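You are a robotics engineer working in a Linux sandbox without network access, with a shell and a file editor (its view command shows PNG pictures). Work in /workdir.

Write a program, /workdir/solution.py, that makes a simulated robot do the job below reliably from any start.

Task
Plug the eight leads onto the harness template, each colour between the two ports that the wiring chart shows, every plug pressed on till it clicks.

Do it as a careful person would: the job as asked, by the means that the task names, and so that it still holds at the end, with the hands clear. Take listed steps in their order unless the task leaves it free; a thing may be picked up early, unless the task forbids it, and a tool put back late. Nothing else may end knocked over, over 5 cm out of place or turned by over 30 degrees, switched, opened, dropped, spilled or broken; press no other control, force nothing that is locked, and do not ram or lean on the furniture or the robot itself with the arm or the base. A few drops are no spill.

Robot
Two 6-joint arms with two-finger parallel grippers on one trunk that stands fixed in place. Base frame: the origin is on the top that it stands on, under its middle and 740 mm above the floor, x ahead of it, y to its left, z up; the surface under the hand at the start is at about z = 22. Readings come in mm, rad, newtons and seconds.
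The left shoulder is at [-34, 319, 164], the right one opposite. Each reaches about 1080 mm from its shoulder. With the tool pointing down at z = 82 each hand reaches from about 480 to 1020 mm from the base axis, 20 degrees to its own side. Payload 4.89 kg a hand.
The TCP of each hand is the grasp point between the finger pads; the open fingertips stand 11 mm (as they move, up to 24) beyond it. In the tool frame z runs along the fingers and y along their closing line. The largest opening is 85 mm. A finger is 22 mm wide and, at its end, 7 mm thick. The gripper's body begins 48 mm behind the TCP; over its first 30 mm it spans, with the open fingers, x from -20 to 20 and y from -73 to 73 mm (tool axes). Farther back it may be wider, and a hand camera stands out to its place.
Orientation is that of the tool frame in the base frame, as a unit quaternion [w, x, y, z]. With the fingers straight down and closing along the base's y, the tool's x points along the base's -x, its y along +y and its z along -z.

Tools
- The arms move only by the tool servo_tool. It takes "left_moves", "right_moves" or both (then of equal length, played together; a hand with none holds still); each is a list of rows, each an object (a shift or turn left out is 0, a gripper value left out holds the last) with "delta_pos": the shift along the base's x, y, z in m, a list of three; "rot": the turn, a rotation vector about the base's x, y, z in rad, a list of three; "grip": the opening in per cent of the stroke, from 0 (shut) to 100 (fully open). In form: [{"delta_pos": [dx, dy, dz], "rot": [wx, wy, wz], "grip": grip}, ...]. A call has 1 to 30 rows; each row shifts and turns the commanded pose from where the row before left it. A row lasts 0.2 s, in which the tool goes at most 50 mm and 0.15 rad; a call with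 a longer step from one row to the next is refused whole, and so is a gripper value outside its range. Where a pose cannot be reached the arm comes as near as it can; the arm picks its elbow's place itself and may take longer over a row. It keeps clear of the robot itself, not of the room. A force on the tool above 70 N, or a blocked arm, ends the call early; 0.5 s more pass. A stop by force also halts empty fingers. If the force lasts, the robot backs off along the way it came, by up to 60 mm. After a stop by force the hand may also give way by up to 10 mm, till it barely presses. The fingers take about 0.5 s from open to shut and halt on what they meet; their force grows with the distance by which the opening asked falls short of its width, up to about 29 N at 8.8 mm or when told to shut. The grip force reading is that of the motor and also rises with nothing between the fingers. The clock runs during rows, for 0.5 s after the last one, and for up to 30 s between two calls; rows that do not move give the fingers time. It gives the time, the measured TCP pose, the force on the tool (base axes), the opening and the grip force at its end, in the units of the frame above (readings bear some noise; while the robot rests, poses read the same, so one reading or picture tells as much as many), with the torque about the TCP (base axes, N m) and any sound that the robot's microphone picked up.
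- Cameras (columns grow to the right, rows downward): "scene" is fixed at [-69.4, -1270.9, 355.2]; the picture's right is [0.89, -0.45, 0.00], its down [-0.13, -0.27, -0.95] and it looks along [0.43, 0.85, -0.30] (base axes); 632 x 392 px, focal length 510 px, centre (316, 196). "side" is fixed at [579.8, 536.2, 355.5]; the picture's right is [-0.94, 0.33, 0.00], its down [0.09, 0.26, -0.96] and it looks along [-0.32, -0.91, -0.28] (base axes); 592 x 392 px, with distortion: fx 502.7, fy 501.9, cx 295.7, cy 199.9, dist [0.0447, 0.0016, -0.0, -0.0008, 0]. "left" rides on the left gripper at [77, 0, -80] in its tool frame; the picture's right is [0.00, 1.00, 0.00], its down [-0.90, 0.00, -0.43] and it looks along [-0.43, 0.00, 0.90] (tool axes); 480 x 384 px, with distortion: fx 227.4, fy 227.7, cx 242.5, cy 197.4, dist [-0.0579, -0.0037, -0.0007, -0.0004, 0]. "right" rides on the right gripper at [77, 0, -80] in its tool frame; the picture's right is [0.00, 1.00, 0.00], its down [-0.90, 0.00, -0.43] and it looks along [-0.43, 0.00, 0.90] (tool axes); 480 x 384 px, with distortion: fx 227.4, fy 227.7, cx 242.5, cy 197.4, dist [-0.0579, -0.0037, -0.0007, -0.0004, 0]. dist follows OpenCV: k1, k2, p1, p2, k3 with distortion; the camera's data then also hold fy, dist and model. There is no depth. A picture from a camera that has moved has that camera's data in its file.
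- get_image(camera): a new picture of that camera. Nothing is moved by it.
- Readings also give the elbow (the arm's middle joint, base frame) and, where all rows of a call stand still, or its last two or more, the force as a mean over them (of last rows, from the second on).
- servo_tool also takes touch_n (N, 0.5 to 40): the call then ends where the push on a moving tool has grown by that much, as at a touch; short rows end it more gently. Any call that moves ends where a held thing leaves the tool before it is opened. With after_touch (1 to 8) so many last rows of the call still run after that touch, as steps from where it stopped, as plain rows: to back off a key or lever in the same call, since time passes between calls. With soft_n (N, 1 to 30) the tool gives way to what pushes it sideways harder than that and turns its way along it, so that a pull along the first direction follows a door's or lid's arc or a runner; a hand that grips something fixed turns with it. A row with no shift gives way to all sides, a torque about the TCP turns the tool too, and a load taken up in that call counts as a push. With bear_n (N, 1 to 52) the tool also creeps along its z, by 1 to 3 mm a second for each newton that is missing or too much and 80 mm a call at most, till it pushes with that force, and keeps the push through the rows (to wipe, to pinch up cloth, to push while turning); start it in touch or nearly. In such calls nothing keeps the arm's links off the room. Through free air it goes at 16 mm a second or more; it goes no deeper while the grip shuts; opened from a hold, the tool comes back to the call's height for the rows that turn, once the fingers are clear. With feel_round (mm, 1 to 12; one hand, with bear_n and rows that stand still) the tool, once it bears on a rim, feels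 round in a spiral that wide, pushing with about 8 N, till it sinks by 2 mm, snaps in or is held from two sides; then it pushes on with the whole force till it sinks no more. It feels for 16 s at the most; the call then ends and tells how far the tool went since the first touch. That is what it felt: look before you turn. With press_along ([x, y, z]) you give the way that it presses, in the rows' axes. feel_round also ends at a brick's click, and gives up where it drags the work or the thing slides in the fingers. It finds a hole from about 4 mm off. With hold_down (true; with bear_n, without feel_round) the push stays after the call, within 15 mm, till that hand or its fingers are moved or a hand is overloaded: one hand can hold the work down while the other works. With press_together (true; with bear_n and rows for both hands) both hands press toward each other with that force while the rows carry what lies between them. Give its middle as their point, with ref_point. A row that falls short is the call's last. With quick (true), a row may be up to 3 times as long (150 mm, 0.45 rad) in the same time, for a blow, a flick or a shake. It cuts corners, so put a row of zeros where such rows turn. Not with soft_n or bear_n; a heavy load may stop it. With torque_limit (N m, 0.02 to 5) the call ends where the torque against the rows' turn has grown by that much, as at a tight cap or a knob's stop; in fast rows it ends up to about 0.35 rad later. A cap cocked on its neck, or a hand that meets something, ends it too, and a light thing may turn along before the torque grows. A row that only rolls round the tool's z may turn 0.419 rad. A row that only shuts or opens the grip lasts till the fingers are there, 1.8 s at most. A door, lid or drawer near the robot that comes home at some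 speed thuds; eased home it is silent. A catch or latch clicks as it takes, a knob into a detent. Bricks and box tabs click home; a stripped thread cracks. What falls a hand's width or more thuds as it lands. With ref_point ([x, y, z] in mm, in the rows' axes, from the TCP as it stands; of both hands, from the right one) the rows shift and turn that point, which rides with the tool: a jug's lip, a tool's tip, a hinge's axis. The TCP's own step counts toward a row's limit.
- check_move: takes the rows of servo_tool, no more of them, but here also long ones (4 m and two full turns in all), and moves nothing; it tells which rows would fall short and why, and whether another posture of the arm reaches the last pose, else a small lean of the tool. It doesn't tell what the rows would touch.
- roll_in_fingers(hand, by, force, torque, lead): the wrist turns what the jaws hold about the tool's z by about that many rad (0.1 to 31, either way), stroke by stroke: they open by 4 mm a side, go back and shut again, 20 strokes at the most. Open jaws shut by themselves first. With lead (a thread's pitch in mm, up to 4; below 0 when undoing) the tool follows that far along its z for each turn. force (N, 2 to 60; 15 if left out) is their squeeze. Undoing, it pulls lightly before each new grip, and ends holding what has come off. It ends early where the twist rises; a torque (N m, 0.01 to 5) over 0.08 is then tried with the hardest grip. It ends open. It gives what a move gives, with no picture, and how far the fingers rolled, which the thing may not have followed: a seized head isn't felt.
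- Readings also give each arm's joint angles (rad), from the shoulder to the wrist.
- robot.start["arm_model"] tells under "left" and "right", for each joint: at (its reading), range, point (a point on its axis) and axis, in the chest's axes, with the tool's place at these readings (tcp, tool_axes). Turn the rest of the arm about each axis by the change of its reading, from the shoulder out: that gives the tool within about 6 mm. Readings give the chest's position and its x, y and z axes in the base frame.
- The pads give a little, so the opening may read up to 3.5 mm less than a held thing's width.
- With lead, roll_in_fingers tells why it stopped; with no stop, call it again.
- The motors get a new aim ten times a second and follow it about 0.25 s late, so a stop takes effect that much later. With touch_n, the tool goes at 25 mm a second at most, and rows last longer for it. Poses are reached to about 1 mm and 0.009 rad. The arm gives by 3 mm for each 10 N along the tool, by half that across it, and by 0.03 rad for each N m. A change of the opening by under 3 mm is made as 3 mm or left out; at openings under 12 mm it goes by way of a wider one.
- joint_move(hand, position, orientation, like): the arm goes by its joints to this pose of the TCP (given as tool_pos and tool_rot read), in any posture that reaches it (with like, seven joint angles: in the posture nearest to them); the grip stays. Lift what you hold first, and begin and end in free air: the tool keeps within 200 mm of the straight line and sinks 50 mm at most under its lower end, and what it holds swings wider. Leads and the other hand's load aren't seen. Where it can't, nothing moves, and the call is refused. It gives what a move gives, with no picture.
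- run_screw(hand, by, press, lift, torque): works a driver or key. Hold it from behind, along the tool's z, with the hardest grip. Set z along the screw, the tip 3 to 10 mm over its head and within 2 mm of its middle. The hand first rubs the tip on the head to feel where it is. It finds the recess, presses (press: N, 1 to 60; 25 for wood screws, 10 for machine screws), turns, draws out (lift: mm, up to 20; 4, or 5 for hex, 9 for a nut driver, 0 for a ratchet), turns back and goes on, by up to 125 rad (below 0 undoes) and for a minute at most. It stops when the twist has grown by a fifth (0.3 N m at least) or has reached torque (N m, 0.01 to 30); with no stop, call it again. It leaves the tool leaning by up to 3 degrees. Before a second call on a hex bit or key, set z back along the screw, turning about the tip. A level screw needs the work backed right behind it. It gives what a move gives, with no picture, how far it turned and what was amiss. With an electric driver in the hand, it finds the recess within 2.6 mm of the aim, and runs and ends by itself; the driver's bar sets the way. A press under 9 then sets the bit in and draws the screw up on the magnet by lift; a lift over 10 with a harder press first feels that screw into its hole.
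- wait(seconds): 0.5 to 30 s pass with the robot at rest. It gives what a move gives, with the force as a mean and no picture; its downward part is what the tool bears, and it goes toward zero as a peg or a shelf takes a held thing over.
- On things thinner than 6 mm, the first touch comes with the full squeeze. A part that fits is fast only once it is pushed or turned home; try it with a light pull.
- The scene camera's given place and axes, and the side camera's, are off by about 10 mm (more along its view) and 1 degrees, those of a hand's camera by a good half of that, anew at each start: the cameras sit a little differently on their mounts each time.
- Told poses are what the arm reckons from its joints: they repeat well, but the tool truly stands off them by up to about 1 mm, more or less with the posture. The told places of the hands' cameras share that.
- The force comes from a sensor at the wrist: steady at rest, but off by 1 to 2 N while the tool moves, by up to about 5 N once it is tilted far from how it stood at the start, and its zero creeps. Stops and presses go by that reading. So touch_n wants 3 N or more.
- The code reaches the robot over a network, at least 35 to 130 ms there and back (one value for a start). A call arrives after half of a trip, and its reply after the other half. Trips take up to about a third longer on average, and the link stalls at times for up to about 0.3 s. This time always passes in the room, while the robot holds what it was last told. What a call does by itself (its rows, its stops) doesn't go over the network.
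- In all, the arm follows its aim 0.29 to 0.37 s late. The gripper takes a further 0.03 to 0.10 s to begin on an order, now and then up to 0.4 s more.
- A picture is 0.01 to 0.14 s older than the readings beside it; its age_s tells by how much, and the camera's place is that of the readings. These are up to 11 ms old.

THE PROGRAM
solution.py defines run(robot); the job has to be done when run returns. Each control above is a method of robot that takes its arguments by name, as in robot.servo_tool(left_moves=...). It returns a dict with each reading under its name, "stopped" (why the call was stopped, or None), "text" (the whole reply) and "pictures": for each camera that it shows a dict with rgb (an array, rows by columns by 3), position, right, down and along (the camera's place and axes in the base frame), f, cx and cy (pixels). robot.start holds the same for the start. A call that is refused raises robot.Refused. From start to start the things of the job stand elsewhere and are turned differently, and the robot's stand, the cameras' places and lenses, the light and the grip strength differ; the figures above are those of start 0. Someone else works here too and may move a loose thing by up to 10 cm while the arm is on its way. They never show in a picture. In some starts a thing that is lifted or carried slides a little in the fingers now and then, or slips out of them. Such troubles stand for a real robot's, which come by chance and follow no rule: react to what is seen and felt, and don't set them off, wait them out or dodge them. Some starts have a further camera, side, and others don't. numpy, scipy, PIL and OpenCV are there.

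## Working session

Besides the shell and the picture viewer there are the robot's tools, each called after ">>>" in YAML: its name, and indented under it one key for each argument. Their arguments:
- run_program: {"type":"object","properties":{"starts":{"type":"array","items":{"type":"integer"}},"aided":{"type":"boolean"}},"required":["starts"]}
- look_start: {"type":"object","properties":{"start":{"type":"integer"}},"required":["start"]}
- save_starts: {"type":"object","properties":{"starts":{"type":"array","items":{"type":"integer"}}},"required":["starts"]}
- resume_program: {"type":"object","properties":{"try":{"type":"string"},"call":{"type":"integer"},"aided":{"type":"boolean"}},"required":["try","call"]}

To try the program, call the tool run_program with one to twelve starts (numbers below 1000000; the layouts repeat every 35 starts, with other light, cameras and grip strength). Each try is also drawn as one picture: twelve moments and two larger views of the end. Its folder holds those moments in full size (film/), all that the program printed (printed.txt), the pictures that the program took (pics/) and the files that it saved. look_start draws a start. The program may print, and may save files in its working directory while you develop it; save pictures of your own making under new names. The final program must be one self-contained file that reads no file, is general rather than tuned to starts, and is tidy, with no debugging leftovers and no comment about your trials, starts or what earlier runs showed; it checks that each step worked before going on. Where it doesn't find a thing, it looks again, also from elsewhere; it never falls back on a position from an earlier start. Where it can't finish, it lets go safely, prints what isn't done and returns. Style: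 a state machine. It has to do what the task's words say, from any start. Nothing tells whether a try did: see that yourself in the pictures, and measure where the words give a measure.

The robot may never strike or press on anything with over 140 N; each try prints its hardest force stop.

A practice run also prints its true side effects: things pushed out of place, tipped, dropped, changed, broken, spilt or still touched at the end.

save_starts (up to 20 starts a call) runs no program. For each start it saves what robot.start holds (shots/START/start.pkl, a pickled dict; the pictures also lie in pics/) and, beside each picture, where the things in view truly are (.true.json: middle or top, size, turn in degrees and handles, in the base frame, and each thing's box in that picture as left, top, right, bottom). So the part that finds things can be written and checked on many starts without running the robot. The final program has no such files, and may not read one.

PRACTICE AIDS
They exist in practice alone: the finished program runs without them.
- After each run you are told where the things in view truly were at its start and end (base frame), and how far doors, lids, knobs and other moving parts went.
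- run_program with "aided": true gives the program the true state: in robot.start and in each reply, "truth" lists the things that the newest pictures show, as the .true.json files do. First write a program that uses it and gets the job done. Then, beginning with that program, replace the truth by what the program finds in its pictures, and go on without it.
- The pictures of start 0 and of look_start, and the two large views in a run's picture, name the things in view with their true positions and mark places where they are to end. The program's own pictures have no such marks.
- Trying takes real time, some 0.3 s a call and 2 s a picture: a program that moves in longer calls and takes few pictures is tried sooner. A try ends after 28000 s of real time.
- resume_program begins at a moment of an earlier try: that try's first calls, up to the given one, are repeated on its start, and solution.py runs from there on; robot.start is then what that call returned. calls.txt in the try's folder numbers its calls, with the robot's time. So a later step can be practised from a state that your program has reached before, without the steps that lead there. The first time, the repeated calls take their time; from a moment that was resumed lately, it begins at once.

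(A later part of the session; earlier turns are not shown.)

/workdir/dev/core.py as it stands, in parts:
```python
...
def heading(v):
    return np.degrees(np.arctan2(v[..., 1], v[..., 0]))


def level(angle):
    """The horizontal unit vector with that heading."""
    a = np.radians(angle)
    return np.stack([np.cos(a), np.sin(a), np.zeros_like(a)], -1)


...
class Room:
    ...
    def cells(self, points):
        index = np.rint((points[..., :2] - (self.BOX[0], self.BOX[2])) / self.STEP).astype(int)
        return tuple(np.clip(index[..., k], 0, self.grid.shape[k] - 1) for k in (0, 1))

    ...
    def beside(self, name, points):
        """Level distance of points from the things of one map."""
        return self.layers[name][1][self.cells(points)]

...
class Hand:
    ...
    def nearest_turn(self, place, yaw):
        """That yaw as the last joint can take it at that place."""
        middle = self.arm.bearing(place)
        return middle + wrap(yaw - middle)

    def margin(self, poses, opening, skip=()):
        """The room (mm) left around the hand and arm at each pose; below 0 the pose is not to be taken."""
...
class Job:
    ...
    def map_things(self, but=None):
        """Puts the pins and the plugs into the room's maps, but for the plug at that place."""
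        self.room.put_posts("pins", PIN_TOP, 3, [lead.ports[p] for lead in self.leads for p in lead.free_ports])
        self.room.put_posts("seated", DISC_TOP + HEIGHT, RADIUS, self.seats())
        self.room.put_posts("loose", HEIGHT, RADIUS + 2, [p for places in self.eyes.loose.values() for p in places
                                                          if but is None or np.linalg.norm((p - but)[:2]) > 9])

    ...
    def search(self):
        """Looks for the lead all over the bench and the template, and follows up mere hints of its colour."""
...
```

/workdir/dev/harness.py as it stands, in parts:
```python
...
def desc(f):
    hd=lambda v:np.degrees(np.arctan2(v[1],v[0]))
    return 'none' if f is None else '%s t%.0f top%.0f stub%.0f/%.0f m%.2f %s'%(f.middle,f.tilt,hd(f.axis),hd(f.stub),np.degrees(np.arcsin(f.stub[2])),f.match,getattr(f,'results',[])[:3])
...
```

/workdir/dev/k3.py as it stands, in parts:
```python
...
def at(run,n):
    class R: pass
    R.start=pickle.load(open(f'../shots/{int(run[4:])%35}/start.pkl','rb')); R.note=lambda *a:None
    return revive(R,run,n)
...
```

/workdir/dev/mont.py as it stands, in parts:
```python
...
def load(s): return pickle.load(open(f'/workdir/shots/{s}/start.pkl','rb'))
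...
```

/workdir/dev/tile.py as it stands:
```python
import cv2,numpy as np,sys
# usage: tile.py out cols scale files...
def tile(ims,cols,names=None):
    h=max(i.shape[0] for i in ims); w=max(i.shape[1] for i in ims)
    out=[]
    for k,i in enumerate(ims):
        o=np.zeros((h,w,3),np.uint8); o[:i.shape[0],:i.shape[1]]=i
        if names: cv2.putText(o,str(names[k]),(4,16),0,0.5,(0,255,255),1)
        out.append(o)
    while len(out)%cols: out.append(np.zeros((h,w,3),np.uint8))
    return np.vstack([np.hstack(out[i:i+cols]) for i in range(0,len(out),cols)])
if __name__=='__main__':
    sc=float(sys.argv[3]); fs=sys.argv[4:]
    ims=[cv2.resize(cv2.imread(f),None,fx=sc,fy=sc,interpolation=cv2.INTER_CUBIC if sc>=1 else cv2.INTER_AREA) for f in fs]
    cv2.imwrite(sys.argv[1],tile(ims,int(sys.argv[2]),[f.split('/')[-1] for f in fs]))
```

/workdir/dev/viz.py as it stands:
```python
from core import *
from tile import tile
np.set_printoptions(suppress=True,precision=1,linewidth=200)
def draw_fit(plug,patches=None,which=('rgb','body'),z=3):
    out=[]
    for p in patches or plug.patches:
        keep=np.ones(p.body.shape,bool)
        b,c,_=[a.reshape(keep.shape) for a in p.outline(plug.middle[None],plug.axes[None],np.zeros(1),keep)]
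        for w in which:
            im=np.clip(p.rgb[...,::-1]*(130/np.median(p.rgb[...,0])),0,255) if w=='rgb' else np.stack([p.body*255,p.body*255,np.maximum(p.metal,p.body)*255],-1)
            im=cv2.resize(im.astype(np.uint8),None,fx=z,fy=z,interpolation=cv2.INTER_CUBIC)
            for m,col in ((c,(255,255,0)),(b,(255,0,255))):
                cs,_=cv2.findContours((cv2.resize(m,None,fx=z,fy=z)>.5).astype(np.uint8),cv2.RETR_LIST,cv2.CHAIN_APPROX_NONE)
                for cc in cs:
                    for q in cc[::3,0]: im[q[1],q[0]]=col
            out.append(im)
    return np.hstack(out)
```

```bash
cd /workdir/dev; grep -h "^# real" ../runs/018_start*/trace.txt ../runs/017_start*/trace.txt; ls -la --time-style=full-iso ../runs/018_start*/trace.txt ../runs/018_start*/calls.txt| awk '{print $7,$9}'; cat tr.py ex.py zv.py hv.py; python tr.py 018_52:358:392
```

```text
# real 2568 cpu 69 sim 1443.7
# real 3241 cpu 159 sim 2130.6
# real 3476 cpu 94 sim 1983.1
# real 5157 cpu 128 sim 2814.6
# real 3020 cpu 93 sim 1697.8
# real 2464 cpu 55 sim 1304.9
# real 2967 cpu 65 sim 1743.6
# real 2430 cpu 59 sim 1402.5
# real 2929 cpu 79 sim 1801.6
# real 3548 cpu 117 sim 2147.8
# real 2845 cpu 75 sim 1737.0
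# real 3454 cpu 76 sim 2079.1
# real 3994 cpu 166 sim 2829.2
# real 3015 cpu 62 sim 1733.0
# real 3804 cpu 116 sim 2245.2
# real 3141 cpu 64 sim 1851.9
# real 2387 cpu 46 sim 1359.5
# real 2878 cpu 62 sim 1749.2
00:00:00.000000000 ../runs/018_start38/calls.txt
07:33:01.652355349 ../runs/018_start38/trace.txt
00:00:00.000000000 ../runs/018_start42/calls.txt
07:44:14.464387513 ../runs/018_start42/trace.txt
00:00:00.000000000 ../runs/018_start46/calls.txt
07:48:19.616399233 ../runs/018_start46/trace.txt
00:00:00.000000000 ../runs/018_start47/calls.txt
08:16:09.908479084 ../runs/018_start47/trace.txt
00:00:00.000000000 ../runs/018_start51/calls.txt
07:40:43.420377424 ../runs/018_start51/trace.txt
00:00:00.000000000 ../runs/018_start52/calls.txt
07:31:17.072350349 ../runs/018_start52/trace.txt
import sys,re
for a in sys.argv[1:]:
    run,lo,hi=a.split(':'); n=0; print('--',a)
    for l in open(f'/workdir/runs/{run.replace("_","_start")}/trace.txt'):
        if l[0].isdigit(): n=int(l.split()[0])
        if int(lo)<=n<=int(hi) and not l.strip().endswith('pic') and not l.startswith(('# ==','# snap','# opt')):
            l=re.sub(r"\[?'stops so far[^']*'\]?|\(right hand\)|'press_along': \[0, 0, -1\]|the force on the tool|\(the readings[^)]*\)",'',l)
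            l=re.sub(r'^(\d+) [\d.]+ ',r'\1 ',l); l=re.sub(r'M \[[^]]*\] ','',l); l=re.sub(r'(\.\d)\d+',r'\1',l)
            print(re.sub(' +',' ',l).strip()[:170])
import sys,cv2,numpy as np,core
from core import *
from harness import loadlog
from tile import tile
# usage: ex.py run:n ... -> the three exam views (with fit) of the last planned plug before call n, and the next snap
ims=[]
def crop(v,p,half,f=None,txt='',S=200):
    c=v.project(p); r=half*227/np.linalg.norm(p-v.eye); s=S/2/r
    im=cv2.warpAffine(v.rgb[:,:,::-1].copy(),np.array([[s,0,S/2-s*c[0]],[0,s,S/2-s*c[1]]]),(S,S),flags=cv2.INTER_CUBIC)
    if im.mean()<90: im=np.clip(im*(95/im.mean()),0,255).astype(np.uint8)
    if f is not None:
        pts=[f.at(h)+(level(np.arange(0,360,30.))*r)@f.axes.T for h,r in ((0,7),(20,8))]+[f.at(13)+np.outer([9,11.5,14],f.stub)]
        for q,col in zip(pts,((255,255,0),(0,255,255),(255,0,255))):
            for k in (v.project(q)-c)*s+S/2: cv2.circle(im,tuple(int(round(u)) for u in k),1,col,-1)
    cv2.putText(im,txt,(3,13),0,0.45,(255,255,255),1); return im
if __name__=='__main__':
  for a in sys.argv[1:]:
    run,ns=a.split(':'); L,P=loadlog('../runs/'+run.replace('_','_start')); mount=[e[2][1] for e in L if e[0]=='cal'][0]
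    for n in map(int,ns.split(',')):
        pl=[e for e in L if e[0]=='plan' and e[1]<=n][-1]; f=pl[2][1]
        ex=[e for e in L if e[0]=='exam' and e[1]<=pl[1] and e[2][3] is not None and np.allclose(e[2][3].middle,f.middle)][-1]
        ims+=[crop(View(P[k],mount),f.middle,32,f,f'{run[4:]} {k} t{f.tilt:.0f}') for k in ex[2][2]]
        k=min(k for k in P.order if k>pl[1]); ims.append(crop(View(P[k],mount),f.middle,32,f,f'{k} b{pl[2][2].pitch:.0f} w{P[k]["state"]["right_opening"]}'))
  cv2.imwrite('a.png',tile(ims,8))
import sys,cv2,numpy as np,core
from harness import loadlog
from tile import tile
# usage: zv.py half run:x,y,z:n,n,n
half=float(sys.argv[1]); ims=[]
for a in sys.argv[2:]:
    run,p,ns=a.split(':'); L,P=loadlog('../runs/'+run); p=np.array(p.split(','),float)
    mount=[e[2][1] for e in L if e[0]=='cal'][0]
    for n in ns.split(','):
        n=min([k for k in P.order if k>=int(n)] or [P.order[-1]]); v=core.View(P[n],mount)
        c=v.project(p); r=half*227/np.linalg.norm(p-v.eye); s=150/r
        im=cv2.warpAffine(P[n]['rgb'][:,:,::-1].copy(),np.array([[s,0,150-s*c[0]],[0,s,150-s*c[1]]]),(300,300),flags=cv2.INTER_CUBIC)
        cv2.putText(im,f'{run[4:]} {n}',(3,14),0,0.5,(0,255,255),1); ims.append(im)
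cv2.imwrite('a.png',tile(ims,5))
import sys,cv2,numpy as np,core
from core import *
from harness import loadlog
from tile import tile
# usage: hv.py tag run:n,n  -> held plug with expected outline (snap at or before n)
tag=sys.argv[1]; ims=[]
for a in sys.argv[2:]:
    run,ns=a.split(':'); L,P=loadlog('../runs/'+run.replace('_','_start'))
    mount=[e[2][1] for e in L if e[0]=='cal'][0]
    for n in ns.split(','):
      for t in tag.split(','):
        e=[e for e in L if e[0]=='snap' and e[2][0]==t and e[1]<=int(n)][-1]; g=e[2][3]; p=P[e[2][2]]; v=View(p,mount)
        w,x,y,z=p['state']['right_tool_rot']; ax=Rotation.from_quat([x,y,z,w]).as_matrix(); tip=np.array(p['state']['right_tool_pos'])+TIP*ax[:,2]
        up=tool_axes([0,0,0,0,g.pitch]); A=ax@up.T; m=tip+ax@g.mouth
        c=v.project(m+A@UP*10); s=4.0
        im=cv2.warpAffine(p['rgb'][:,:,::-1].copy(),np.array([[s,0,120-s*c[0]],[0,s,150-s*c[1]]]),(240,300),flags=cv2.INTER_CUBIC)
        for h,r in ((0,7),(4,8),(20,8)):
            q=(v.project(m+(level(np.arange(0,360,15.))*r+UP*h)@A.T)-c)*s+[120,150]
            for k in q: cv2.circle(im,tuple(int(round(u)) for u in k),1,(0,255,255),-1)
        cv2.putText(im,f'{run[4:]} {e[1]} {t[:4]} b{g.pitch:.0f}',(3,14),0,0.5,(0,255,255),1); ims.append(im)
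cv2.imwrite('a.png',tile(ims,6))
-- 018_52:358:392
358 5 {'touch_n': 5} [300.4, -356.8, 67.2] F [-0.7, -0.1, -0.1] op 16.0 31.0 ['head pan, tilt: [-0.8, 1.1]']
359 3 {'bear_n': 32.0, 'feel_round': 4, } [300.6, -355.2, 52.3] F [-0.6, 1.0, 12.3] op 16.0 31.2 stopped in row 3 : it sank and bears again, or is held from two sides ['t
# felt [-1.1 -1. -2.3] 1
360 1 [300.5, -355.2, 52.3] F [0.1, -0.1, -0.0] op 26.0 0.1 ['head pan, tilt: [-0.8, 1.1]']
361 3 [300.3, -355.2, 83.8] F [-0.3, -0.7, -0.8] op 26.0 0.1 ['head pan, tilt: [-0.8, 1.1]']
# seated green switch out
362 5 [311.2, -185.3, 111.7] F [0.2, -0.2, -0.3] op 84.8 0.0 ['head pan, tilt: [-0.8, 1.1]']
364 5 [223.5, -225.1, 96.2] F [0.3, 0.0, -1.1] op 84.8 0.0 ['head pan, tilt: [-0.8, 1.1]']
366 5 [377.6, -289.5, 95.5] F [-0.8, 0.1, -0.7] op 84.8 0.1 ['head pan, tilt: [-0.8, 1.1]']
368 3 [346.4, -217.3, 82.2] F [-0.5, -0.6, -0.8] op 84.8 0.1 ['head pan, tilt: [-0.8, 1.1]']
# exam green [ 336.1 -180.8 11. ] [ 337.3 -181.1 9.3] t91 top159 stub-112/36 m0.9 [(139, 91), (139, 91), (330, 3)]
# plan green grasp [ 323.9 -175.9 3.4 -21.3 -6. ] op 21.0 beta 66 stub -55.4 cost 4.8 aside [ 316.9 -135.4 25.5 -76.3 66. ] 15.5
370 14 [321.9, -175.3, 63.7] F [0.2, -0.3, -0.7] op 20.8 0.1 ['head pan, tilt: [-0.8, 1.1]']
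371 8 {'touch_n': 6} [322.7, -174.1, 35.1] F [-0.5, 1.3, -0.9] op 20.8 0.1 stopped in row 8 : TOUCH ['head pan, tilt: [-0.8, 1.1]']
# !! PICK green the fingers met something on their way down
373 1 [322.4, -174.0, 35.5] F [0.4, 2.6, -0.3] op 28.8 0.1 ['head pan, tilt: [-0.8, 1.1]']
374 9 [321.5, -175.2, 124.4] F [-0.1, 0.2, -1.0] op 28.8 0.1 ['head pan, tilt: [-0.8, 1.1]']
375 3 [394.8, -202.6, 112.0] F [-0.9, -0.1, -0.7] op 85.2 0.0 ['head pan, tilt: [-0.8, 1.1]']
377 6 [457.7, -172.4, 70.8] F [-2.0, -0.7, -1.1] op 85.2 0.2 ['head pan, tilt: [-0.8, 1.1]']
379 4 [396.9, -95.9, 71.4] F [-1.7, -0.2, -1.4] op 85.2 0.0 ['head pan, tilt: [-0.8, 1.1]']
381 5 [372.8, -229.4, 95.4] F [-0.4, 0.1, -0.8] op 85.2 0.1 ['head pan, tilt: [-0.8, 1.1]']
# exam green [ 337.5 -180. 11. ] [ 337.6 -179.2 9.1] t91 top161 stub-110/30 m0.8 [(173, 91), (299, 91), (300, 91)]
# plan green grasp [ 324. -174.6 3.2 -18.9 -6. ] op 24.0 beta 66 stub -61.5 cost 7.3 aside [ 325.9 -133.6 25.5 -74.6 66. ] 17.8
383 7 [321.5, -174.4, 62.7] F [0.1, 0.1, -0.9] op 23.5 0.1 ['head pan, tilt: [-0.8, 1.1]']
384 8 {'touch_n': 6} [321.6, -172.7, 27.3] F [0.1, 0.4, -0.4] op 23.5 0.1 ['head pan, tilt: [-0.8, 1.1]']
385 1 [320.9, -173.4, 27.1] F [0.3, 0.0, -0.2] op 16.0 30.8 ['head pan, tilt: [-0.8, 1.1]']
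387 2 {'touch_n': 7} [320.4, -179.0, 67.3] F [-0.1, -0.4, -0.9] op 16.0 30.8 ['head pan, tilt: [-0.8, 1.1]']
# setting [ 325.9 -133.6 25.5 -74.6 66. ] from (array([ 337.6, -179.2, 9.1]), array([ 319.2, -231.1, 9.1]))
388 4 {'touch_n': 7} [330.2, -168.5, 67.2] F [-1.4, 0.2, -1.1] op 16.0 30.2 ['head pan, tilt: [-0.8, 1.1]']
389 5 {'touch_n': 7} [334.5, -160.5, 61.3] F [-2.4, 0.7, -1.7] op 16.0 30.7 ['head pan, tilt: [-0.8, 1.1]']
390 3 {'touch_n': 7} [331.9, -154.6, 56.2] F [-2.1, 0.0, -1.7] op 16.0 30.9 ['head pan, tilt: [-0.8, 1.1]']
391 8 {'touch_n': 3} [331.7, -154.5, 41.1] F [-2.6, 0.4, -1.1] op 16.0 30.2 stopped in row 8 : TOUCH ['head pan, tilt: [-0.8, 1.1]']
# set at 5.6
```

```bash
cd /workdir/dev; for d in ../runs/017_start*; do e=$(stat -c %Y $d/trace.txt); r=$(grep "^# real" $d/trace.txt | awk '{print $3}'); echo $d $(date -d @$((e-r)) +%T) $(date -d @$e +%T); done; python ex.py 018_52:371,384 018_38:213 018_47:1231,1320,666,681,912 018_51:634 018_46:1035,1089 018_47:116
```

```text
../runs/017_start35 04:30:58 05:20:25
../runs/017_start37 04:30:44 05:11:14
../runs/017_start38 04:30:45 05:19:34
../runs/017_start40 04:30:43 05:29:51
../runs/017_start42 04:30:35 05:18:00
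../runs/017_start46 04:30:33 05:28:07
../runs/017_start47 04:30:34 05:37:08
../runs/017_start49 04:30:34 05:20:49
../runs/017_start51 04:30:57 05:34:21
../runs/017_start52 04:30:59 05:23:20
../runs/017_start53 04:30:45 05:10:32
../runs/017_start54 04:30:59 05:18:57
```

View /workdir/dev/a.png

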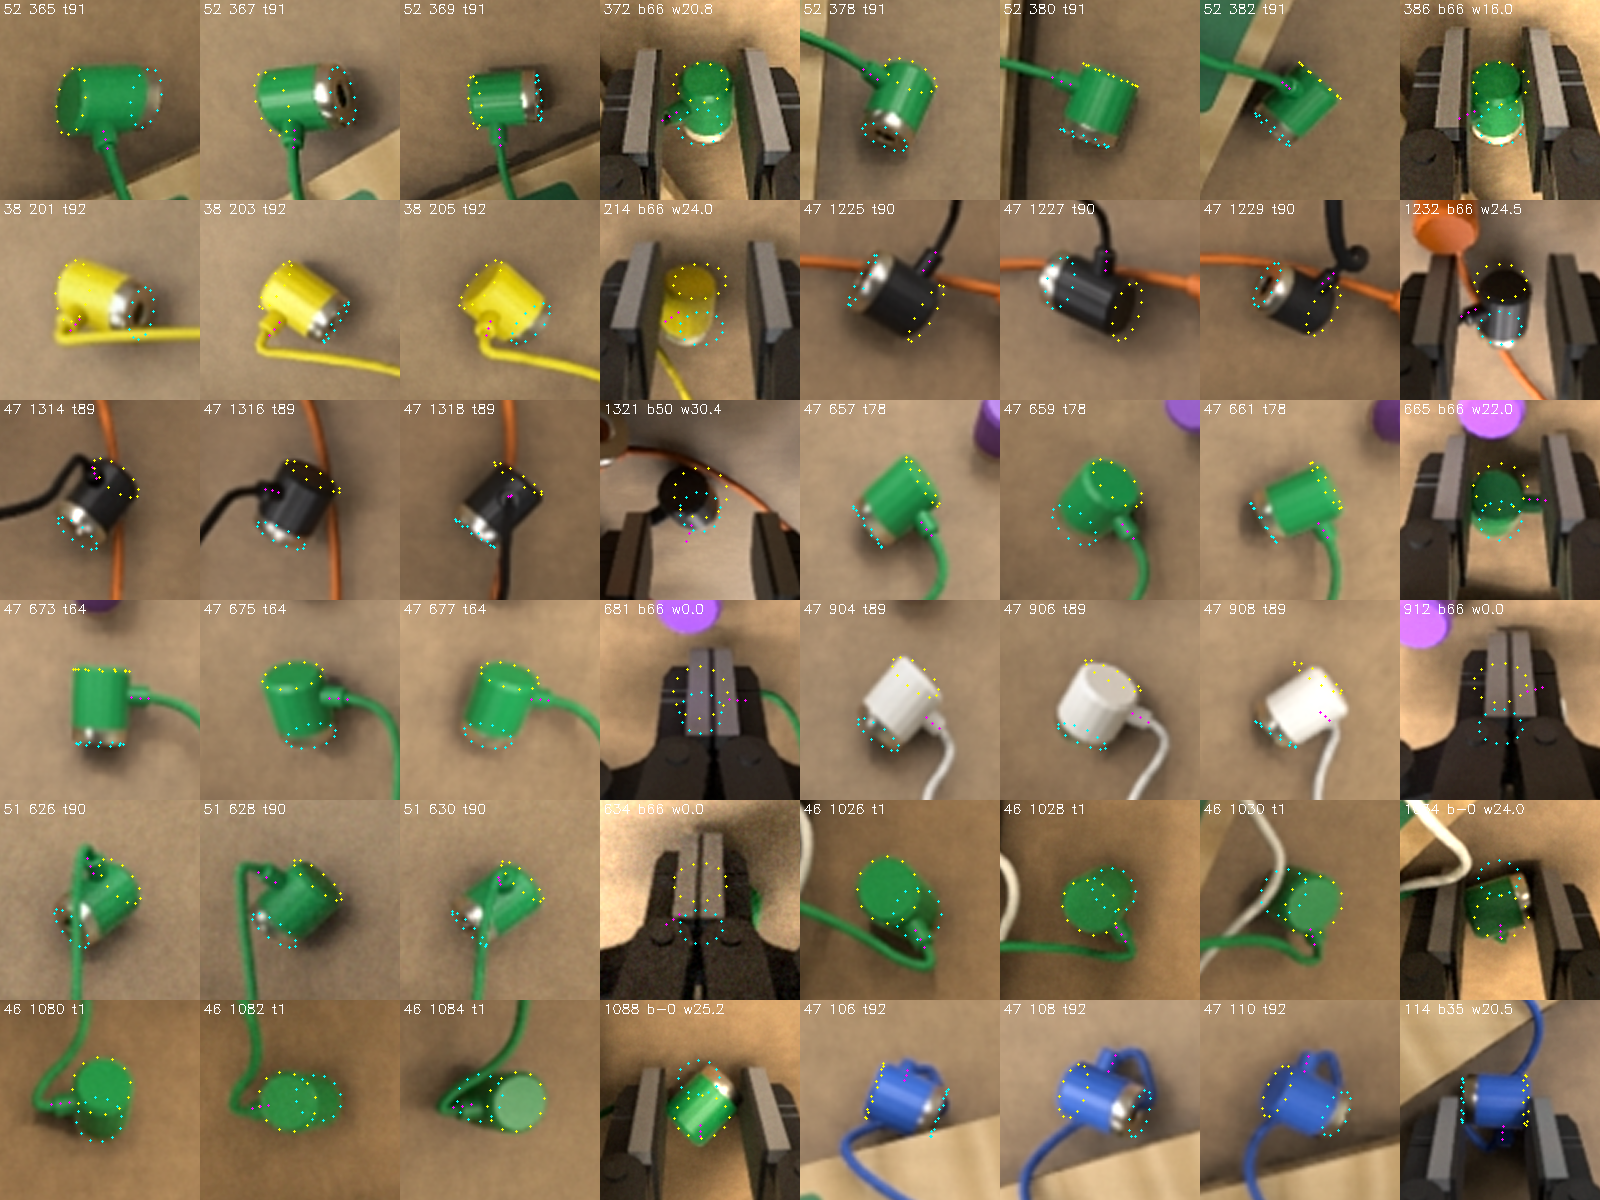

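```bash
cd /workdir/dev; python tr.py 018_38:50:73 018_47:160:183 018_47:366:383 018_46:886:905 | sed "s/\['head pan.*//"
```

```text
-- 018_38:50:73
50 6 [270.6, -375.0, 70.4] F [-0.1, 0.0, 0.9] op 85.2 0.1
# exam red [ 221.4 -267.7 11. ] [ 221.9 -267.5 11.6] t0 top53 stub83/-0 m0.9 [(108, 0), (356, 89), (366, 91)]
# plan red grasp [ 352.8 -168.9 7.4 -55.4 15.3] op 36.0 beta 15.0 stub -155.7 cost 4.6 port battery yaw 28.5 astray -25.0 cost 5.7 spot [ 207.1 -684.7 0. ]
52 9 [356.5, -174.0, 66.7] F [0.6, -0.1, 0.8] op 36.3 0.0
53 8 {'touch_n': 6} [356.5, -174.2, 30.5] F [0.1, 0.4, 1.5] op 36.3 0.3
54 1 [356.6, -174.2, 30.4] F [0.2, 0.4, 0.8] op 15.6 34.3
56 2 {'touch_n': 7} [350.3, -174.1, 70.0] F [1.1, -0.3, 0.5] op 15.6 34.4
# layout 8 [array([198.7, -85. , 47.4, -55.4, 15.3])]
57 6 {'touch_n': 7} [202.6, -90.5, 69.9] F [0.5, -0.3, 0.5] op 15.6 33.9
59 6 {'touch_n': 7} [220.8, -235.9, 274.4] F [0.6, 0.4, 0.3] op 15.6 34.6
60 24 [209.0, -679.9, 274.6] F [-0.6, 0.7, -0.0] op 15.6 34.0
61 12 [208.3, -679.2, 196.9] F [-0.5, -0.0, 0.7] op 15.6 33.8
62 6 {'touch_n': 7} [273.1, -541.1, 119.9] F [-1.2, 0.2, 0.8] op 15.6 33.8
63 6 [273.9, -541.7, 94.1] F [-0.3, 0.3, 1.0] op 15.6 33.7
65 5 {'touch_n': 5} [273.4, -540.8, 69.4] F [-0.4, 0.3, 1.3] op 15.6 34.1
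66 3 {'bear_n': 32.0, 'feel_round': 4, } [276.7, -537.6, 56.1] F [-1.7, 1.0, 9.9] op 15.6 33.5 stopped in row 3 : it sank and bears again, or is held from two sides ['the
# felt [ 4.9 1.5 -1.4] 0
67 3 {'bear_n': 32.0, 'feel_round': 4, } [277.7, -536.7, 56.3] F [-2.4, 1.3, 9.7] op 15.6 33.9 stopped in row 3 : it sank and bears again, or is held from two sides ['the
# felt [ 5.7 2.5 -1.2] 0
68 1 [276.7, -536.3, 56.0] F [-2.1, 0.4, 1.6] op 26.1 0.1
69 3 [276.7, -536.2, 88.1] F [-0.4, 0.1, 0.4] op 26.4 0.1
70 4 [275.0, -540.1, 86.1] F [0.3, 0.2, 0.4] op 0.0 25.0
71 8 {'touch_n': 5} [275.0, -539.9, 67.2] F [0.1, -1.0, 0.9] op 0.0 25.3
# top None
72 5 [275.0, -539.7, 104.7] F [0.7, 1.3, -0.3] op 0.0 25.0
# !! PRESS red the plug did not click
-- 018_47:160:183
160 3 {'bear_n': 32.0, 'feel_round': 4, } [423.1, -507.9, 58.3] F [-0.3, 1.0, 9.5] op 16.1 38.0 stopped in row 3 : it sank and bears again, or is held from two sides ['th
# felt [-4.6 0.8 3.5] 0
161 1 [423.0, -508.1, 57.0] F [0.6, 1.0, 0.5] op 25.7 0.1
162 3 [423.7, -509.7, 89.0] F [0.4, 0.3, -0.5] op 25.7 0.1
163 3 [430.0, -507.8, 84.5] F [0.1, 0.1, -0.0] op 0.0 30.8
164 7 {'touch_n': 5} [430.6, -508.2, 78.8] F [0.2, 0.7, 1.2] op 0.0 31.0 stopped in row 5 : TOUCH
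# top 7.9
165 2 [430.8, -508.3, 78.9] F [-0.3, 0.9, 5.4] op 0.0 30.6
166 2 [430.1, -508.1, 78.2] F [-0.8, 0.6, 9.5] op 0.0 31.2
167 2 [430.6, -508.6, 78.0] F [-1.0, 0.9, 13.2] op 0.0 29.9
168 2 [430.4, -508.6, 77.0] F [-1.9, 1.3, 16.9] op 0.0 30.6
169 2 [430.9, -508.6, 76.9] F [-2.3, 0.2, 21.4] op 0.0 29.9
170 2 [432.7, -509.3, 76.7] F [-5.6, -1.5, 21.8] op 0.0 30.8
171 2 [432.0, -509.5, 77.0] F [-1.2, -1.0, 20.9] op 0.0 30.6
172 2 [429.7, -507.9, 76.6] F [2.2, 1.7, 20.3] op 0.0 30.0
173 2 [433.0, -509.5, 77.7] F [-0.1, 0.9, 4.4] op 0.0 30.7 stopped in row 2 : passed its limit at 111 N
# pressed [-0.1 0.9 4.4] [ 433.1 -509.6 53.4] 0
174 4 [432.6, -509.2, 104.2] F [0.6, 0.5, -0.4] op 0.0 30.5
175 15 [430.8, -508.0, 86.2] F [0.3, 0.4, -0.0] op 0.0 30.6
176 8 {'touch_n': 5} [430.3, -508.1, 77.8] F [0.4, 0.4, 1.2] op 0.0 30.0 stopped in row 6 : TOUCH
# top 6.9
177 2 [430.5, -508.2, 77.6] F [-0.2, 0.6, 5.3] op 0.0 30.8
178 2 [430.7, -508.4, 77.4] F [0.3, 0.8, 10.5] op 0.0 31.0
179 2 [430.8, -508.5, 76.9] F [0.3, 0.8, 13.4] op 0.0 30.9
180 2 [432.3, -509.2, 78.0] F [0.2, 0.8, 3.0] op 0.0 30.4 stopped in row 2 : passed its limit at 70 N
# pressed [0.2 0.8 3. ] [ 432.5 -509.4 53.7] 0
181 4 [431.9, -508.9, 104.3] F [0.4, 0.6, -0.7] op 0.0 30.4
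# !! PRESS blue the plug did not click
183 1 [431.9, -508.9, 104.3] F [0.3, 0.7, -0.7] op 26.0 0.1
-- 018_47:366:383
366 1 [432.6, -508.9, 75.2] F [1.2, 1.4, 30.5] op 0.0 28.0 ['hardest press of base, trunk or arm so far: 61 N',
367 1 [432.8, -508.9, 75.1] F [0.6, 1.9, 35.3] op 0.0 28.0 ['hardest press of base, trunk or arm so far: 61 N',
368 1 [433.3, -509.0, 75.3] F [2.2, 5.1, 38.0] op 0.0 28.0 ['hardest press of base, trunk or arm so far: 61 N',
369 1 [433.8, -509.3, 75.1] F [1.3, 5.8, 43.2] op 0.0 27.8 ['hardest press of base, trunk or arm so far: 61 N',
# pressed [ 1.3 5.8 43.2] [ 434.2 -509.1 50.8] 0
370 5 [429.6, -507.9, 105.7] F [0.1, 0.8, -0.7] op 0.0 30.1 ['hardest press of base, trunk or arm so far: 61 N',
371 13 [430.7, -508.2, 85.8] F [0.3, 0.5, 0.2] op 0.0 30.4 ['hardest press of base, trunk or arm so far: 61 N',
372 8 {'touch_n': 5} [431.6, -508.1, 76.3] F [0.9, 0.4, 1.0] op 0.0 29.7 stopped in row 7 : TOUCH ['hardest press of base, trunk or arm so far: 61 N',
# top 5.4
373 2 [431.3, -508.2, 75.5] F [1.9, -0.9, 2.4] op 0.0 29.9 ['hardest press of base, trunk or arm so far: 61 N',
374 2 [431.2, -508.5, 75.1] F [2.4, -1.2, 6.2] op 0.0 27.6 ['hardest press of base, trunk or arm so far: 61 N',
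375 2 [432.3, -509.1, 73.8] F [2.9, -1.8, 10.1] op 0.0 27.7 ['hardest press of base, trunk or arm so far: 61 N',
376 2 [432.6, -509.0, 73.6] F [3.0, -3.2, 11.6] op 0.0 28.2 ['hardest press of base, trunk or arm so far: 61 N',
377 2 [433.0, -509.9, 72.7] F [4.3, -4.1, 15.5] op 0.0 28.0 ['hardest press of base, trunk or arm so far: 61 N',
378 2 [434.1, -509.4, 72.7] F [-3.7, -2.0, 17.8] op 0.0 28.1 ['hardest press of base, trunk or arm so far: 61 N',
379 2 [433.4, -509.6, 72.7] F [6.5, -2.6, 13.8] op 0.0 27.7 ['hardest press of base, trunk or arm so far: 61 N',
380 2 [428.5, -508.3, 69.5] F [0.7, -1.0, 10.2] op 0.0 29.5 ['hardest press of base, trunk or arm so far: 61 N',
381 2 [428.3, -508.8, 69.9] F [-0.5, -0.3, 2.7] op 0.0 29.7 stopped in row 1 : passed its limit at 70 N ['hardest press of base, trunk or arm so far: 61 N',
# pressed [-0.5 -0.3 2.7] [ 428.5 -508.7 45.6] 0
382 4 [428.2, -508.0, 104.8] F [0.5, 0.7, -0.4] op 0.0 30.1 ['hardest press of base, trunk or arm so far: 61 N',
# !! PRESS blue the plug did not click
-- 018_46:886:905
886 2 {'touch_n': 7} [387.9, -672.9, 71.3] F [0.1, 1.2, 0.5] op 16.1 31.2
887 4 {'touch_n': 7} [381.5, -661.4, 102.7] F [-0.4, 1.2, 0.6] op 16.1 31.2
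888 5 {'touch_n': 7} [374.1, -646.0, 142.3] F [-0.8, 1.3, 1.0] op 16.1 30.4
889 5 {'touch_n': 7} [361.9, -608.6, 181.9] F [-0.4, 0.8, 0.7] op 16.1 29.9
890 5 {'touch_n': 7} [348.5, -563.6, 213.8] F [-0.2, 1.3, 0.8] op 16.1 31.0
891 5 {'touch_n': 7} [331.1, -498.3, 240.3] F [0.5, 1.5, -0.3] op 16.1 31.3
892 6 {'touch_n': 7} [309.4, -423.0, 244.1] F [1.0, 1.2, -0.3] op 16.1 30.7
893 8 {'touch_n': 7} [278.6, -324.7, 181.5] F [1.1, 1.2, -0.1] op 16.1 31.5
894 3 {'touch_n': 7} [274.3, -312.6, 94.1] F [1.1, 1.1, -0.4] op 16.1 30.9
895 3 [274.3, -312.6, 94.2] F [0.8, 1.0, -0.6] op 16.1 30.6
897 5 {'touch_n': 5} [274.7, -311.7, 69.8] F [1.0, 1.0, -0.1] op 16.1 30.5
898 3 {'bear_n': 32.0, 'feel_round': 4, } [279.5, -309.5, 56.9] F [0.6, 1.2, 8.3] op 16.1 30.4 stopped in row 3 : it sank and bears again, or is held from two sides ['the
# felt [-6.2 -0.2 -0.7] 0
899 3 {'bear_n': 32.0, 'feel_round': 4, } [280.9, -308.7, 56.8] F [-1.0, 1.1, 9.4] op 16.1 31.2 stopped in row 3 : it sank and bears again, or is held from two sides ['th
# felt [-7.5 -0.4 -0.8] 0
900 1 [280.8, -308.7, 56.7] F [0.4, 1.3, 0.1] op 25.9 0.0
901 3 [280.2, -308.5, 89.3] F [0.8, 1.6, -0.9] op 25.9 0.0
902 4 [275.3, -311.8, 86.0] F [-0.3, 1.3, 0.3] op 0.0 24.1
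903 8 {'touch_n': 5} [275.4, -311.8, 68.9] F [-0.4, 1.2, 1.1] op 0.0 23.7
# top None
904 5 [274.7, -311.7, 105.3] F [-0.3, 1.3, 0.4] op 0.0 24.1
# !! PRESS orange the plug did not click
```

```bash
cd /workdir/dev; python hv.py gripped,hover,trouble 018_38:75 018_47:183,384 018_46:906; grep -h "^# felt" ../runs/018_start*/trace.txt | awk '{print $NF}' | sort | uniq -c
```

```text
     35 0
     78 1
```

View /workdir/dev/a.png

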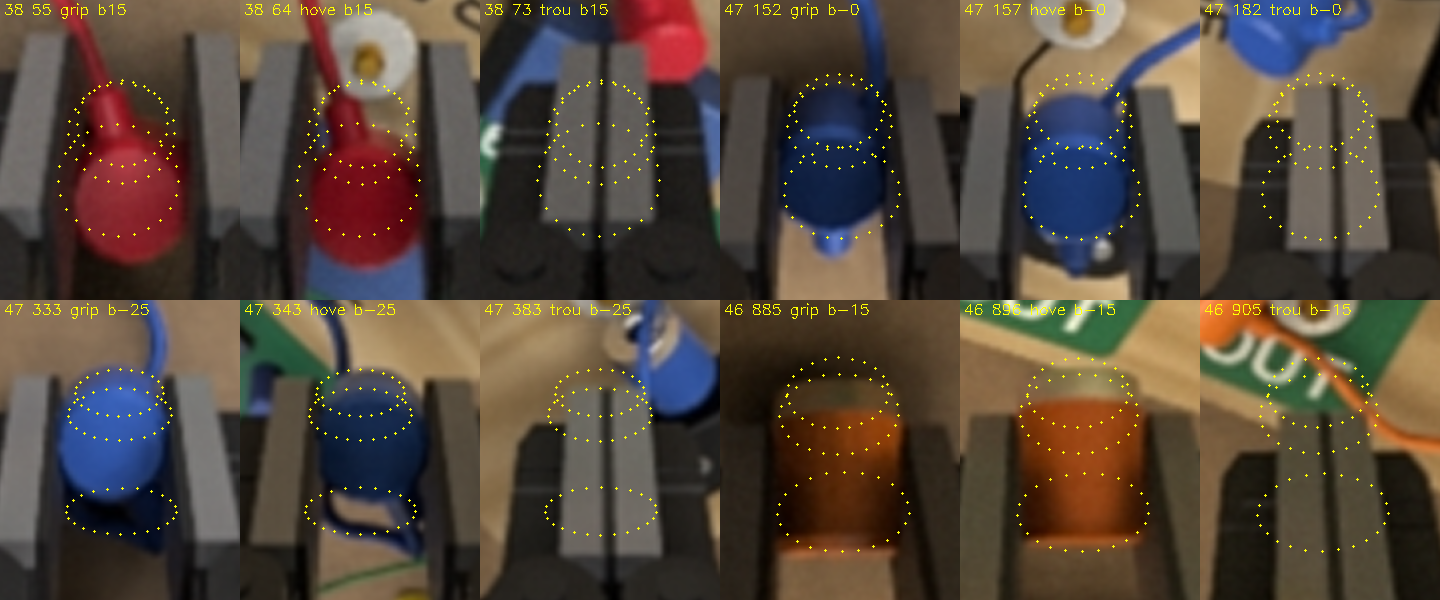

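```bash
cd /workdir/dev; cat > s3.py <<'E'
import re,glob,sys,numpy as np
ok=[]
for f in sorted(glob.glob('../runs/%s_start*/trace.txt'%sys.argv[1])):
    cur=None
    for l in open(f):
        if l[0].isdigit(): n=l.split()[0]
        if l.startswith('# plan'): b=re.search(r'beta (\S+)',l)[1]; c=l.split()[2]
        if l.startswith('# == PLUG_IN'): cur=[]
        if cur is None: continue
        if l.startswith('# felt'): cur.append(re.sub(r'\s+',' ',l[7:].strip()))
        if l.startswith('# top'): cur.append('top '+l.split()[2])
        if l.startswith('# pressed'): cur.append('F'+re.findall(r'[-\d.]+',l)[2])
        if l.startswith(('# seated','# !!')):
            if len(cur)>1 or l[2]=='!': print(f.split('start')[1][:2],n,c,b,*cur,'OK' if l[2]=='s' else 'FAIL')
            else: ok.append(np.array(re.findall(r'[-\d.]+',cur[0])[:3],float))
            cur=None
ok=np.array(ok); print(len(ok),ok.mean(0),ok.std(0),abs(ok).max(0))
E
python s3.py 018; cat k3.py; python k3.py 018_42:250
```

```text
38 72 red 15.0 [ 4.9 1.5 -1.4] 0 [ 5.7 2.5 -1.2] 0 top None FAIL
38 282 yellow -0.0 [2.6 0.4 1.6] 0 [2.6 0.4 1.6] 0 top 4.38 F15.4 OK
38 611 orange -0.0 [ 0.1 0.5 -0.1] 0 [ 0.2 0.4 -0.1] 0 top 4.58 F18. OK
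46 195 yellow 0.0 [2.4 0.6 4.1] 0 [2.5 0.1 3.9] 0 top 4.32 F17.1 OK
46 242 purple 0.0 [-1.7 -1.5 3.7] 0 [-1.6 -1.4 3.5] 0 top 3.72 F21.1 OK
46 904 orange -15.0 [-6.2 -0.2 -0.7] 0 [-7.5 -0.4 -0.8] 0 top None FAIL
46 1022 green 0.0 [-1.1 -0.5 3.2] 0 [-1. -0.2 3.3] 0 top 3.22 F20.7 OK
46 1165 green 60.0 [ 0.1 -0.7 3.6] 0 [-0.9 -1. 3.3] 0 top 6.62 F52. top 4.12 F13.5 OK
47 181 blue -0.0 [-3. 0.9 4.1] 0 [-4.6 0.8 3.5] 0 top 7.9 F4.4 top 6.9 F3. FAIL
47 259 blue 60.0 [1.8 1.4 9.9] 0 [-6.1 0.5 20.1] 0 FAIL
47 382 blue -25.0 [-2.8 -1.6 4.4] 0 [-2.8 -1.4 4.5] 0 top 6.2 F43.2 top 5.4 F2.7 FAIL
47 739 green 0.0 [ 1. -0.1 1.7] 0 [1.1 0.2 1.2] 0 top 2.8 F15.7 OK
47 977 white -0.0 [0.4 2. 1.4] 0 [0.3 1.9 1. ] 0 top 2.6 F21.5 OK
47 1523 orange 15.0 [-0.2 0.6 3. ] 0 [ 0.2 0.5 -5.2] 1 OK
51 601 green 0.0 [1.2 0.6 3.8] 0 [0.8 0.7 3.3] 0 top 4.19 F20.8 OK
52 170 black -0.0 [-2. 0.2 3.1] 0 [-2.2 0.3 0.8] 0 top 1.68 F11.9 OK
52 284 purple -15.0 [-0.3 -1.5 5.2] 0 [-0.5 -1.5 5. ] 0 top 4.57 F20. OK
52 529 white -25.0 [-1. -0.9 -0.1] 0 [-0.9 -1. -0.6] 0 top 3.28 F12.3 OK
77 [ 0.01688312 -0.07532468 -3.21038961] [1.79656256 0.87995806 2.05758555] [4.2 2.  6. ]
from xp import *
from t12 import why
import pickle,sys
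def at(run,n):
    class R: pass
    R.start=pickle.load(open(f'../shots/{int(run[4:])%35}/start.pkl','rb')); R.note=lambda *a:None
    return revive(R,run,n)
if __name__=='__main__':
  for a in sys.argv[1:]:
    run,ns=a.split(':')
    for n in ns.split(','):
        J=at(run,int(n)); H=J.hand; p=J.plan.plug; J.map_things(but=p.middle)
        yaw=H.nearest_turn(p.middle,heading(p.axis)+180); ax=tool_axes([0,0,0,yaw,-6]); edge=p.at(15.8); tip=np.r_[edge[:2],8]+11*ax[:,0]+3.7*ax[:,2]
        print(run,n,J.lead.colour,harness.desc(p)[:60],'yaw',round(yaw),'bear',round(H.arm.bearing(p.middle)),why(H,np.r_[tip,yaw,-6],24),len(end_pinches(H,p)),'plan',J.grasp.pitch,J.grasp.cover)
018_42 250 yellow [ 202.6 -780.    11.5] t0 top-77 stub30/0 m0.89 [(151, 0), ( yaw -257 bear -89 {} 2 plan -6.3175081458108646e-18 13.43500000550007
```

```bash
cd /workdir/dev; python tr.py 018_42:232:296 | grep "^#"; cat pv.py; python pv.py 018_start42:236,240,242,244
```

```text
# layout 8 []
# felt [ 0.9 0.7 -5.6] 1
# seated yellow middle
# exam yellow [ 399.3 -581.9 11. ] [ 401.2 -581.2 8.2] t91 top-142 stub128/41 m0.7 [(438, 91), (509, 113), (557, 2)]
# exam yellow [ 400.5 -583. 11. ] [ 400.9 -582.1 8.6] t92 top-143 stub128/43 m0.7 [(495, 92), (648, 90), (657, 89)]
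# exam yellow [ 400.5 -583. 11. ] [ 400.8 -581.7 8.9] t91 top-145 stub126/38 m0.7 [(451, 91), (500, 1), (528, 118)]
# exam yellow [ 398.8 -580.4 11. ] [ 400.9 -582. 8.3] t92 top-143 stub129/43 m0.7 [(437, 92), (598, 91), (605, 89)]
# stray yellow 0.6 [ 397.9 -577.3 30.8]
# plan yellow grasp [ 397.9 -577.3 25.2 -200. 0. ] op 36.0 beta 0.0 stub 200.0 cost 1.5 aside [ 406.3 -179.7 6.5 88.8 0. ] 16.3
# !! PICK yellow the fingers are empty
import sys,cv2,numpy as np
from harness import loadlog
from tile import tile
# usage: pv.py run:n,n,n run:n ... (nearest picture at or after n)
ims=[]
for a in sys.argv[1:]:
    run,ns=a.split(':'); L,P=loadlog('../runs/'+run)
    for n in ns.split(','):
        n=min([k for k in P.order if k>=int(n)] or [P.order[-1]]); im=P[n]['rgb'][:,:,::-1].copy()
        cv2.putText(im,f'{run[4:]} {n}',(3,14),0,0.5,(0,255,255),1); ims.append(im)
cv2.imwrite('a.png',tile(ims,3))
```

View /workdir/dev/a.png

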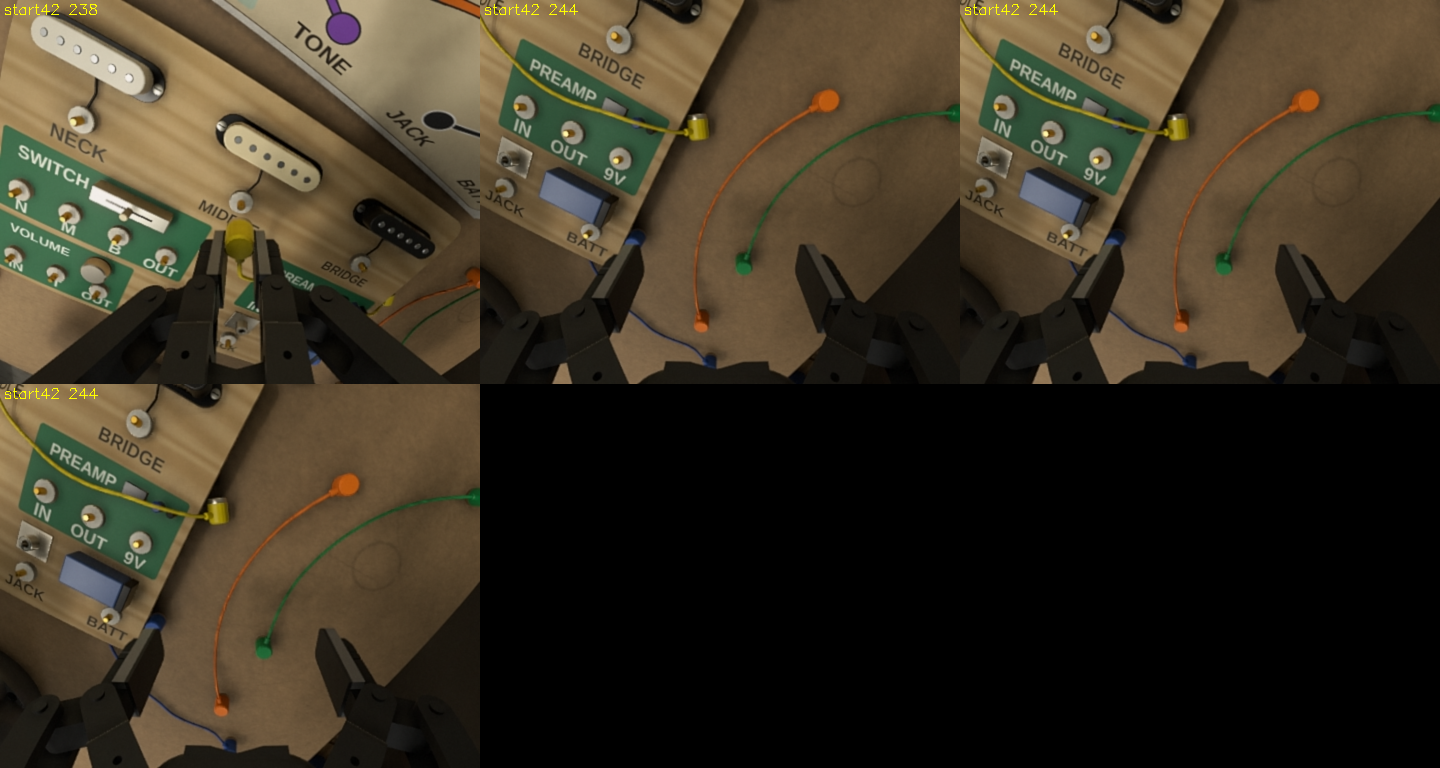

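```bash
cd /workdir/dev; python tr.py 018_42:205:232 | grep "^#"; cat t12.py | head -30; cat > k5.py <<'E'
from k3 import *
J=at('018_42',250); H=J.hand
L=pickle.load(open('../runs/018_start42/log.pkl','rb')); p=[e for e in L if e[0]=='exam' and e[1]>240][0][2][3]
J.map_things(but=p.middle); print(harness.desc(p), H.room.beside('board',p.middle), J.eyes.board)
for turn in (0,180):
  for pitch in (0,-20,20,35,-35):
    yaw=H.nearest_turn(p.middle,heading(p.axis)+90+turn); c=11*abs(np.sin(np.radians(pitch)))
    print(turn,pitch,[round(H.margin(np.r_[p.middle[:2]+a*level(yaw)[:2],max(3.2+.8*c,2+c),yaw,pitch],30)[0],1) for a in (-12,-9,-6,0,6,9,12)])
E
python k5.py
```

```text
# whole 0.3
# exam yellow [ 203. -780.7 11. ] [ 202.6 -780. 11.5] t0 top-77 stub30/0 m0.8 [(151, 0), (316, 89), (343, 91)]
# plan yellow grasp [ 208.3 -776.8 4.5 30. -0.1] op 30.0 beta -0.0 stub -0.0 cost 0.1 port middle yaw -150.3 astray 0.0 cost 7.7 spot [ 413. -597.9 0. ]
# layout 8 []
from viz import *
from harness import loadlog
import pickle,sys
def world(s,run):
    st=pickle.load(open(f'../shots/{s%35}/start.pkl','rb'))
    class R: start=st
    L,P=loadlog(run)
    board,mount,balance=[e for e in L if e[0]=='cal'][0][2]
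    bench,bare,loose,clutter,chart=[e for e in L if e[0]=='survey'][0][2]
    H=Hand(R); E=Eyes(H); H.mount=mount; E.board=board; E.balance=balance; H.room.put_board(board); H.room.put('clutter',50.,clutter); H.room.planes=[chart_solid(chart)]
    E.bench,E.bare,E.loose,E.chart=bench,bare,loose,chart
    return H,E,L,P
def why(H,pose,op):
    poses=pose[None]; slack,own,balls=H.arm.solve(poses); local=hand_points(op); pts=poses[:,None,:3]+local@np.swapaxes(tool_axes(poses),1,2)
    al=np.clip(-local[:,2]*.06-1,0,8); d={'joint':(slack[0]-.06)*100,'own':own[0],'bench':(np.where(local[:,2]<-20,pts[...,2],300*pts[...,2])-al).min()}
    pl=H.room.planes; H.room.planes=[]
    for n in H.room.layers: d[n]=min((H.room.gap(pts,set(H.room.layers)-{n})-al).min(),H.room.gap(balls,set(H.room.layers)-{n}).min()-68)
    H.room.planes=pl; d['chart']=min((H.room.gap(pts,set(H.room.layers))-al).min(),H.room.gap(balls,set(H.room.layers)).min()-68); d['wb']=balls[...,2].min()-68
    return {k:round(float(v)) for k,v in d.items() if v<=0.5}
if __name__=='__main__':
  ims=[]
  for s in (0,2,5,11,12,14,16,17,19):
    H,E,L,P=world(s,f'../runs/013_start{s}')
    al=[p for c in COLOURS for p in E.loose[c]]
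    for e in L:
        if e[0]=='exam':
            c,p,ns=e[2]; f=fit_plug([View(P[n],H.mount) for n in ns],E.balance,p,c,0.)
            if f is None or f.tilt<60: continue
            H.room.put_posts('loose',21,10,[q for q in al if np.linalg.norm(q-p)>6])
            top=heading(f.axis); b=H.arm.bearing(f.middle); out=[]
[ 401.2 -581.2    8.2] t91 top-142 stub128/41 m0.76 [(438, 91), (509, 113), (557, 2)] 11.25 [ 371.1 -384.3   22.8   -0. ]
0 0 [np.float64(-0.8), np.float64(-0.8), np.float64(-0.8), np.float64(-0.8), np.float64(-4.0), np.float64(-7.0), np.float64(-7.9)]
0 -20 [np.float64(-0.8), np.float64(-0.8), np.float64(-0.8), np.float64(-0.8), np.float64(-3.7), np.float64(-5.2), np.float64(-6.0)]
0 20 [np.float64(-0.8), np.float64(-0.8), np.float64(-0.8), np.float64(-3.1), np.float64(-5.2), np.float64(-7.0), np.float64(-8.5)]
0 35 [np.float64(-0.8), np.float64(-0.8), np.float64(-0.8), np.float64(-5.1), np.float64(-5.2), np.float64(-8.5), np.float64(-8.5)]
0 -35 [np.float64(-35.2), np.float64(-32.8), np.float64(-30.3), np.float64(-25.3), np.float64(-20.3), np.float64(-17.8), np.float64(-15.3)]
180 0 [np.float64(-7.9), np.float64(-7.0), np.float64(-4.0), np.float64(-3.8), np.float64(-3.6), np.float64(-3.5), np.float64(-3.4)]
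180 -20 [np.float64(-8.5), np.float64(-7.0), np.float64(-6.7), np.float64(-6.6), np.float64(-6.5), np.float64(-6.4), np.float64(-6.3)]
180 20 [np.float64(-6.0), np.float64(-5.2), np.float64(-3.7), np.float64(-0.9), np.float64(-0.8), np.float64(-0.8), np.float64(-0.8)]
180 35 [np.float64(-15.3), np.float64(-17.8), np.float64(-20.3), np.float64(-25.3), np.float64(-30.3), np.float64(-32.8), np.float64(-35.2)]
180 -35 [np.float64(-8.6), np.float64(-8.6), np.float64(-8.6), np.float64(-8.5), np.float64(-8.4), np.float64(-8.4), np.float64(-8.3)]
```

```bash
cd /workdir/dev; cat >> k5.py <<'E'
yaw=H.nearest_turn(p.middle,heading(p.axis)+90); print(why(H,np.r_[p.middle[:2]-6*level(yaw)[:2],3.2,yaw,0],30))
from tile import tile
E=J.eyes; im=np.zeros(E.bench.shape+(3,),np.uint8); im[E.bench]=(90,120,160); im[E.bare]=(120,160,200); im[H.room.layers['clutter'][1]<0]=(0,0,255); im[H.room.layers['board'][1]<0]=(0,200,0)
cv2.circle(im,tuple(int(v) for v in H.room.cells(p.middle)[::-1]),5,(0,255,255),1)
cv2.imwrite('a.png',im[::-1,::-1])
E
python k5.py | tail -1; python pv.py 018_start42:30,32,34 ; cp a.png b.png; python k5.py >/dev/null; python -c "
import cv2,numpy as np
a=cv2.imread('a.png');b=cv2.imread('b.png');W=max(a.shape[1],b.shape[1]);pad=lambda x:np.pad(x,((0,0),(0,W-x.shape[1]),(0,0)));cv2.imwrite('a.png',np.vstack([pad(a),pad(b)]))"
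```

```text
{'board': -1}
```

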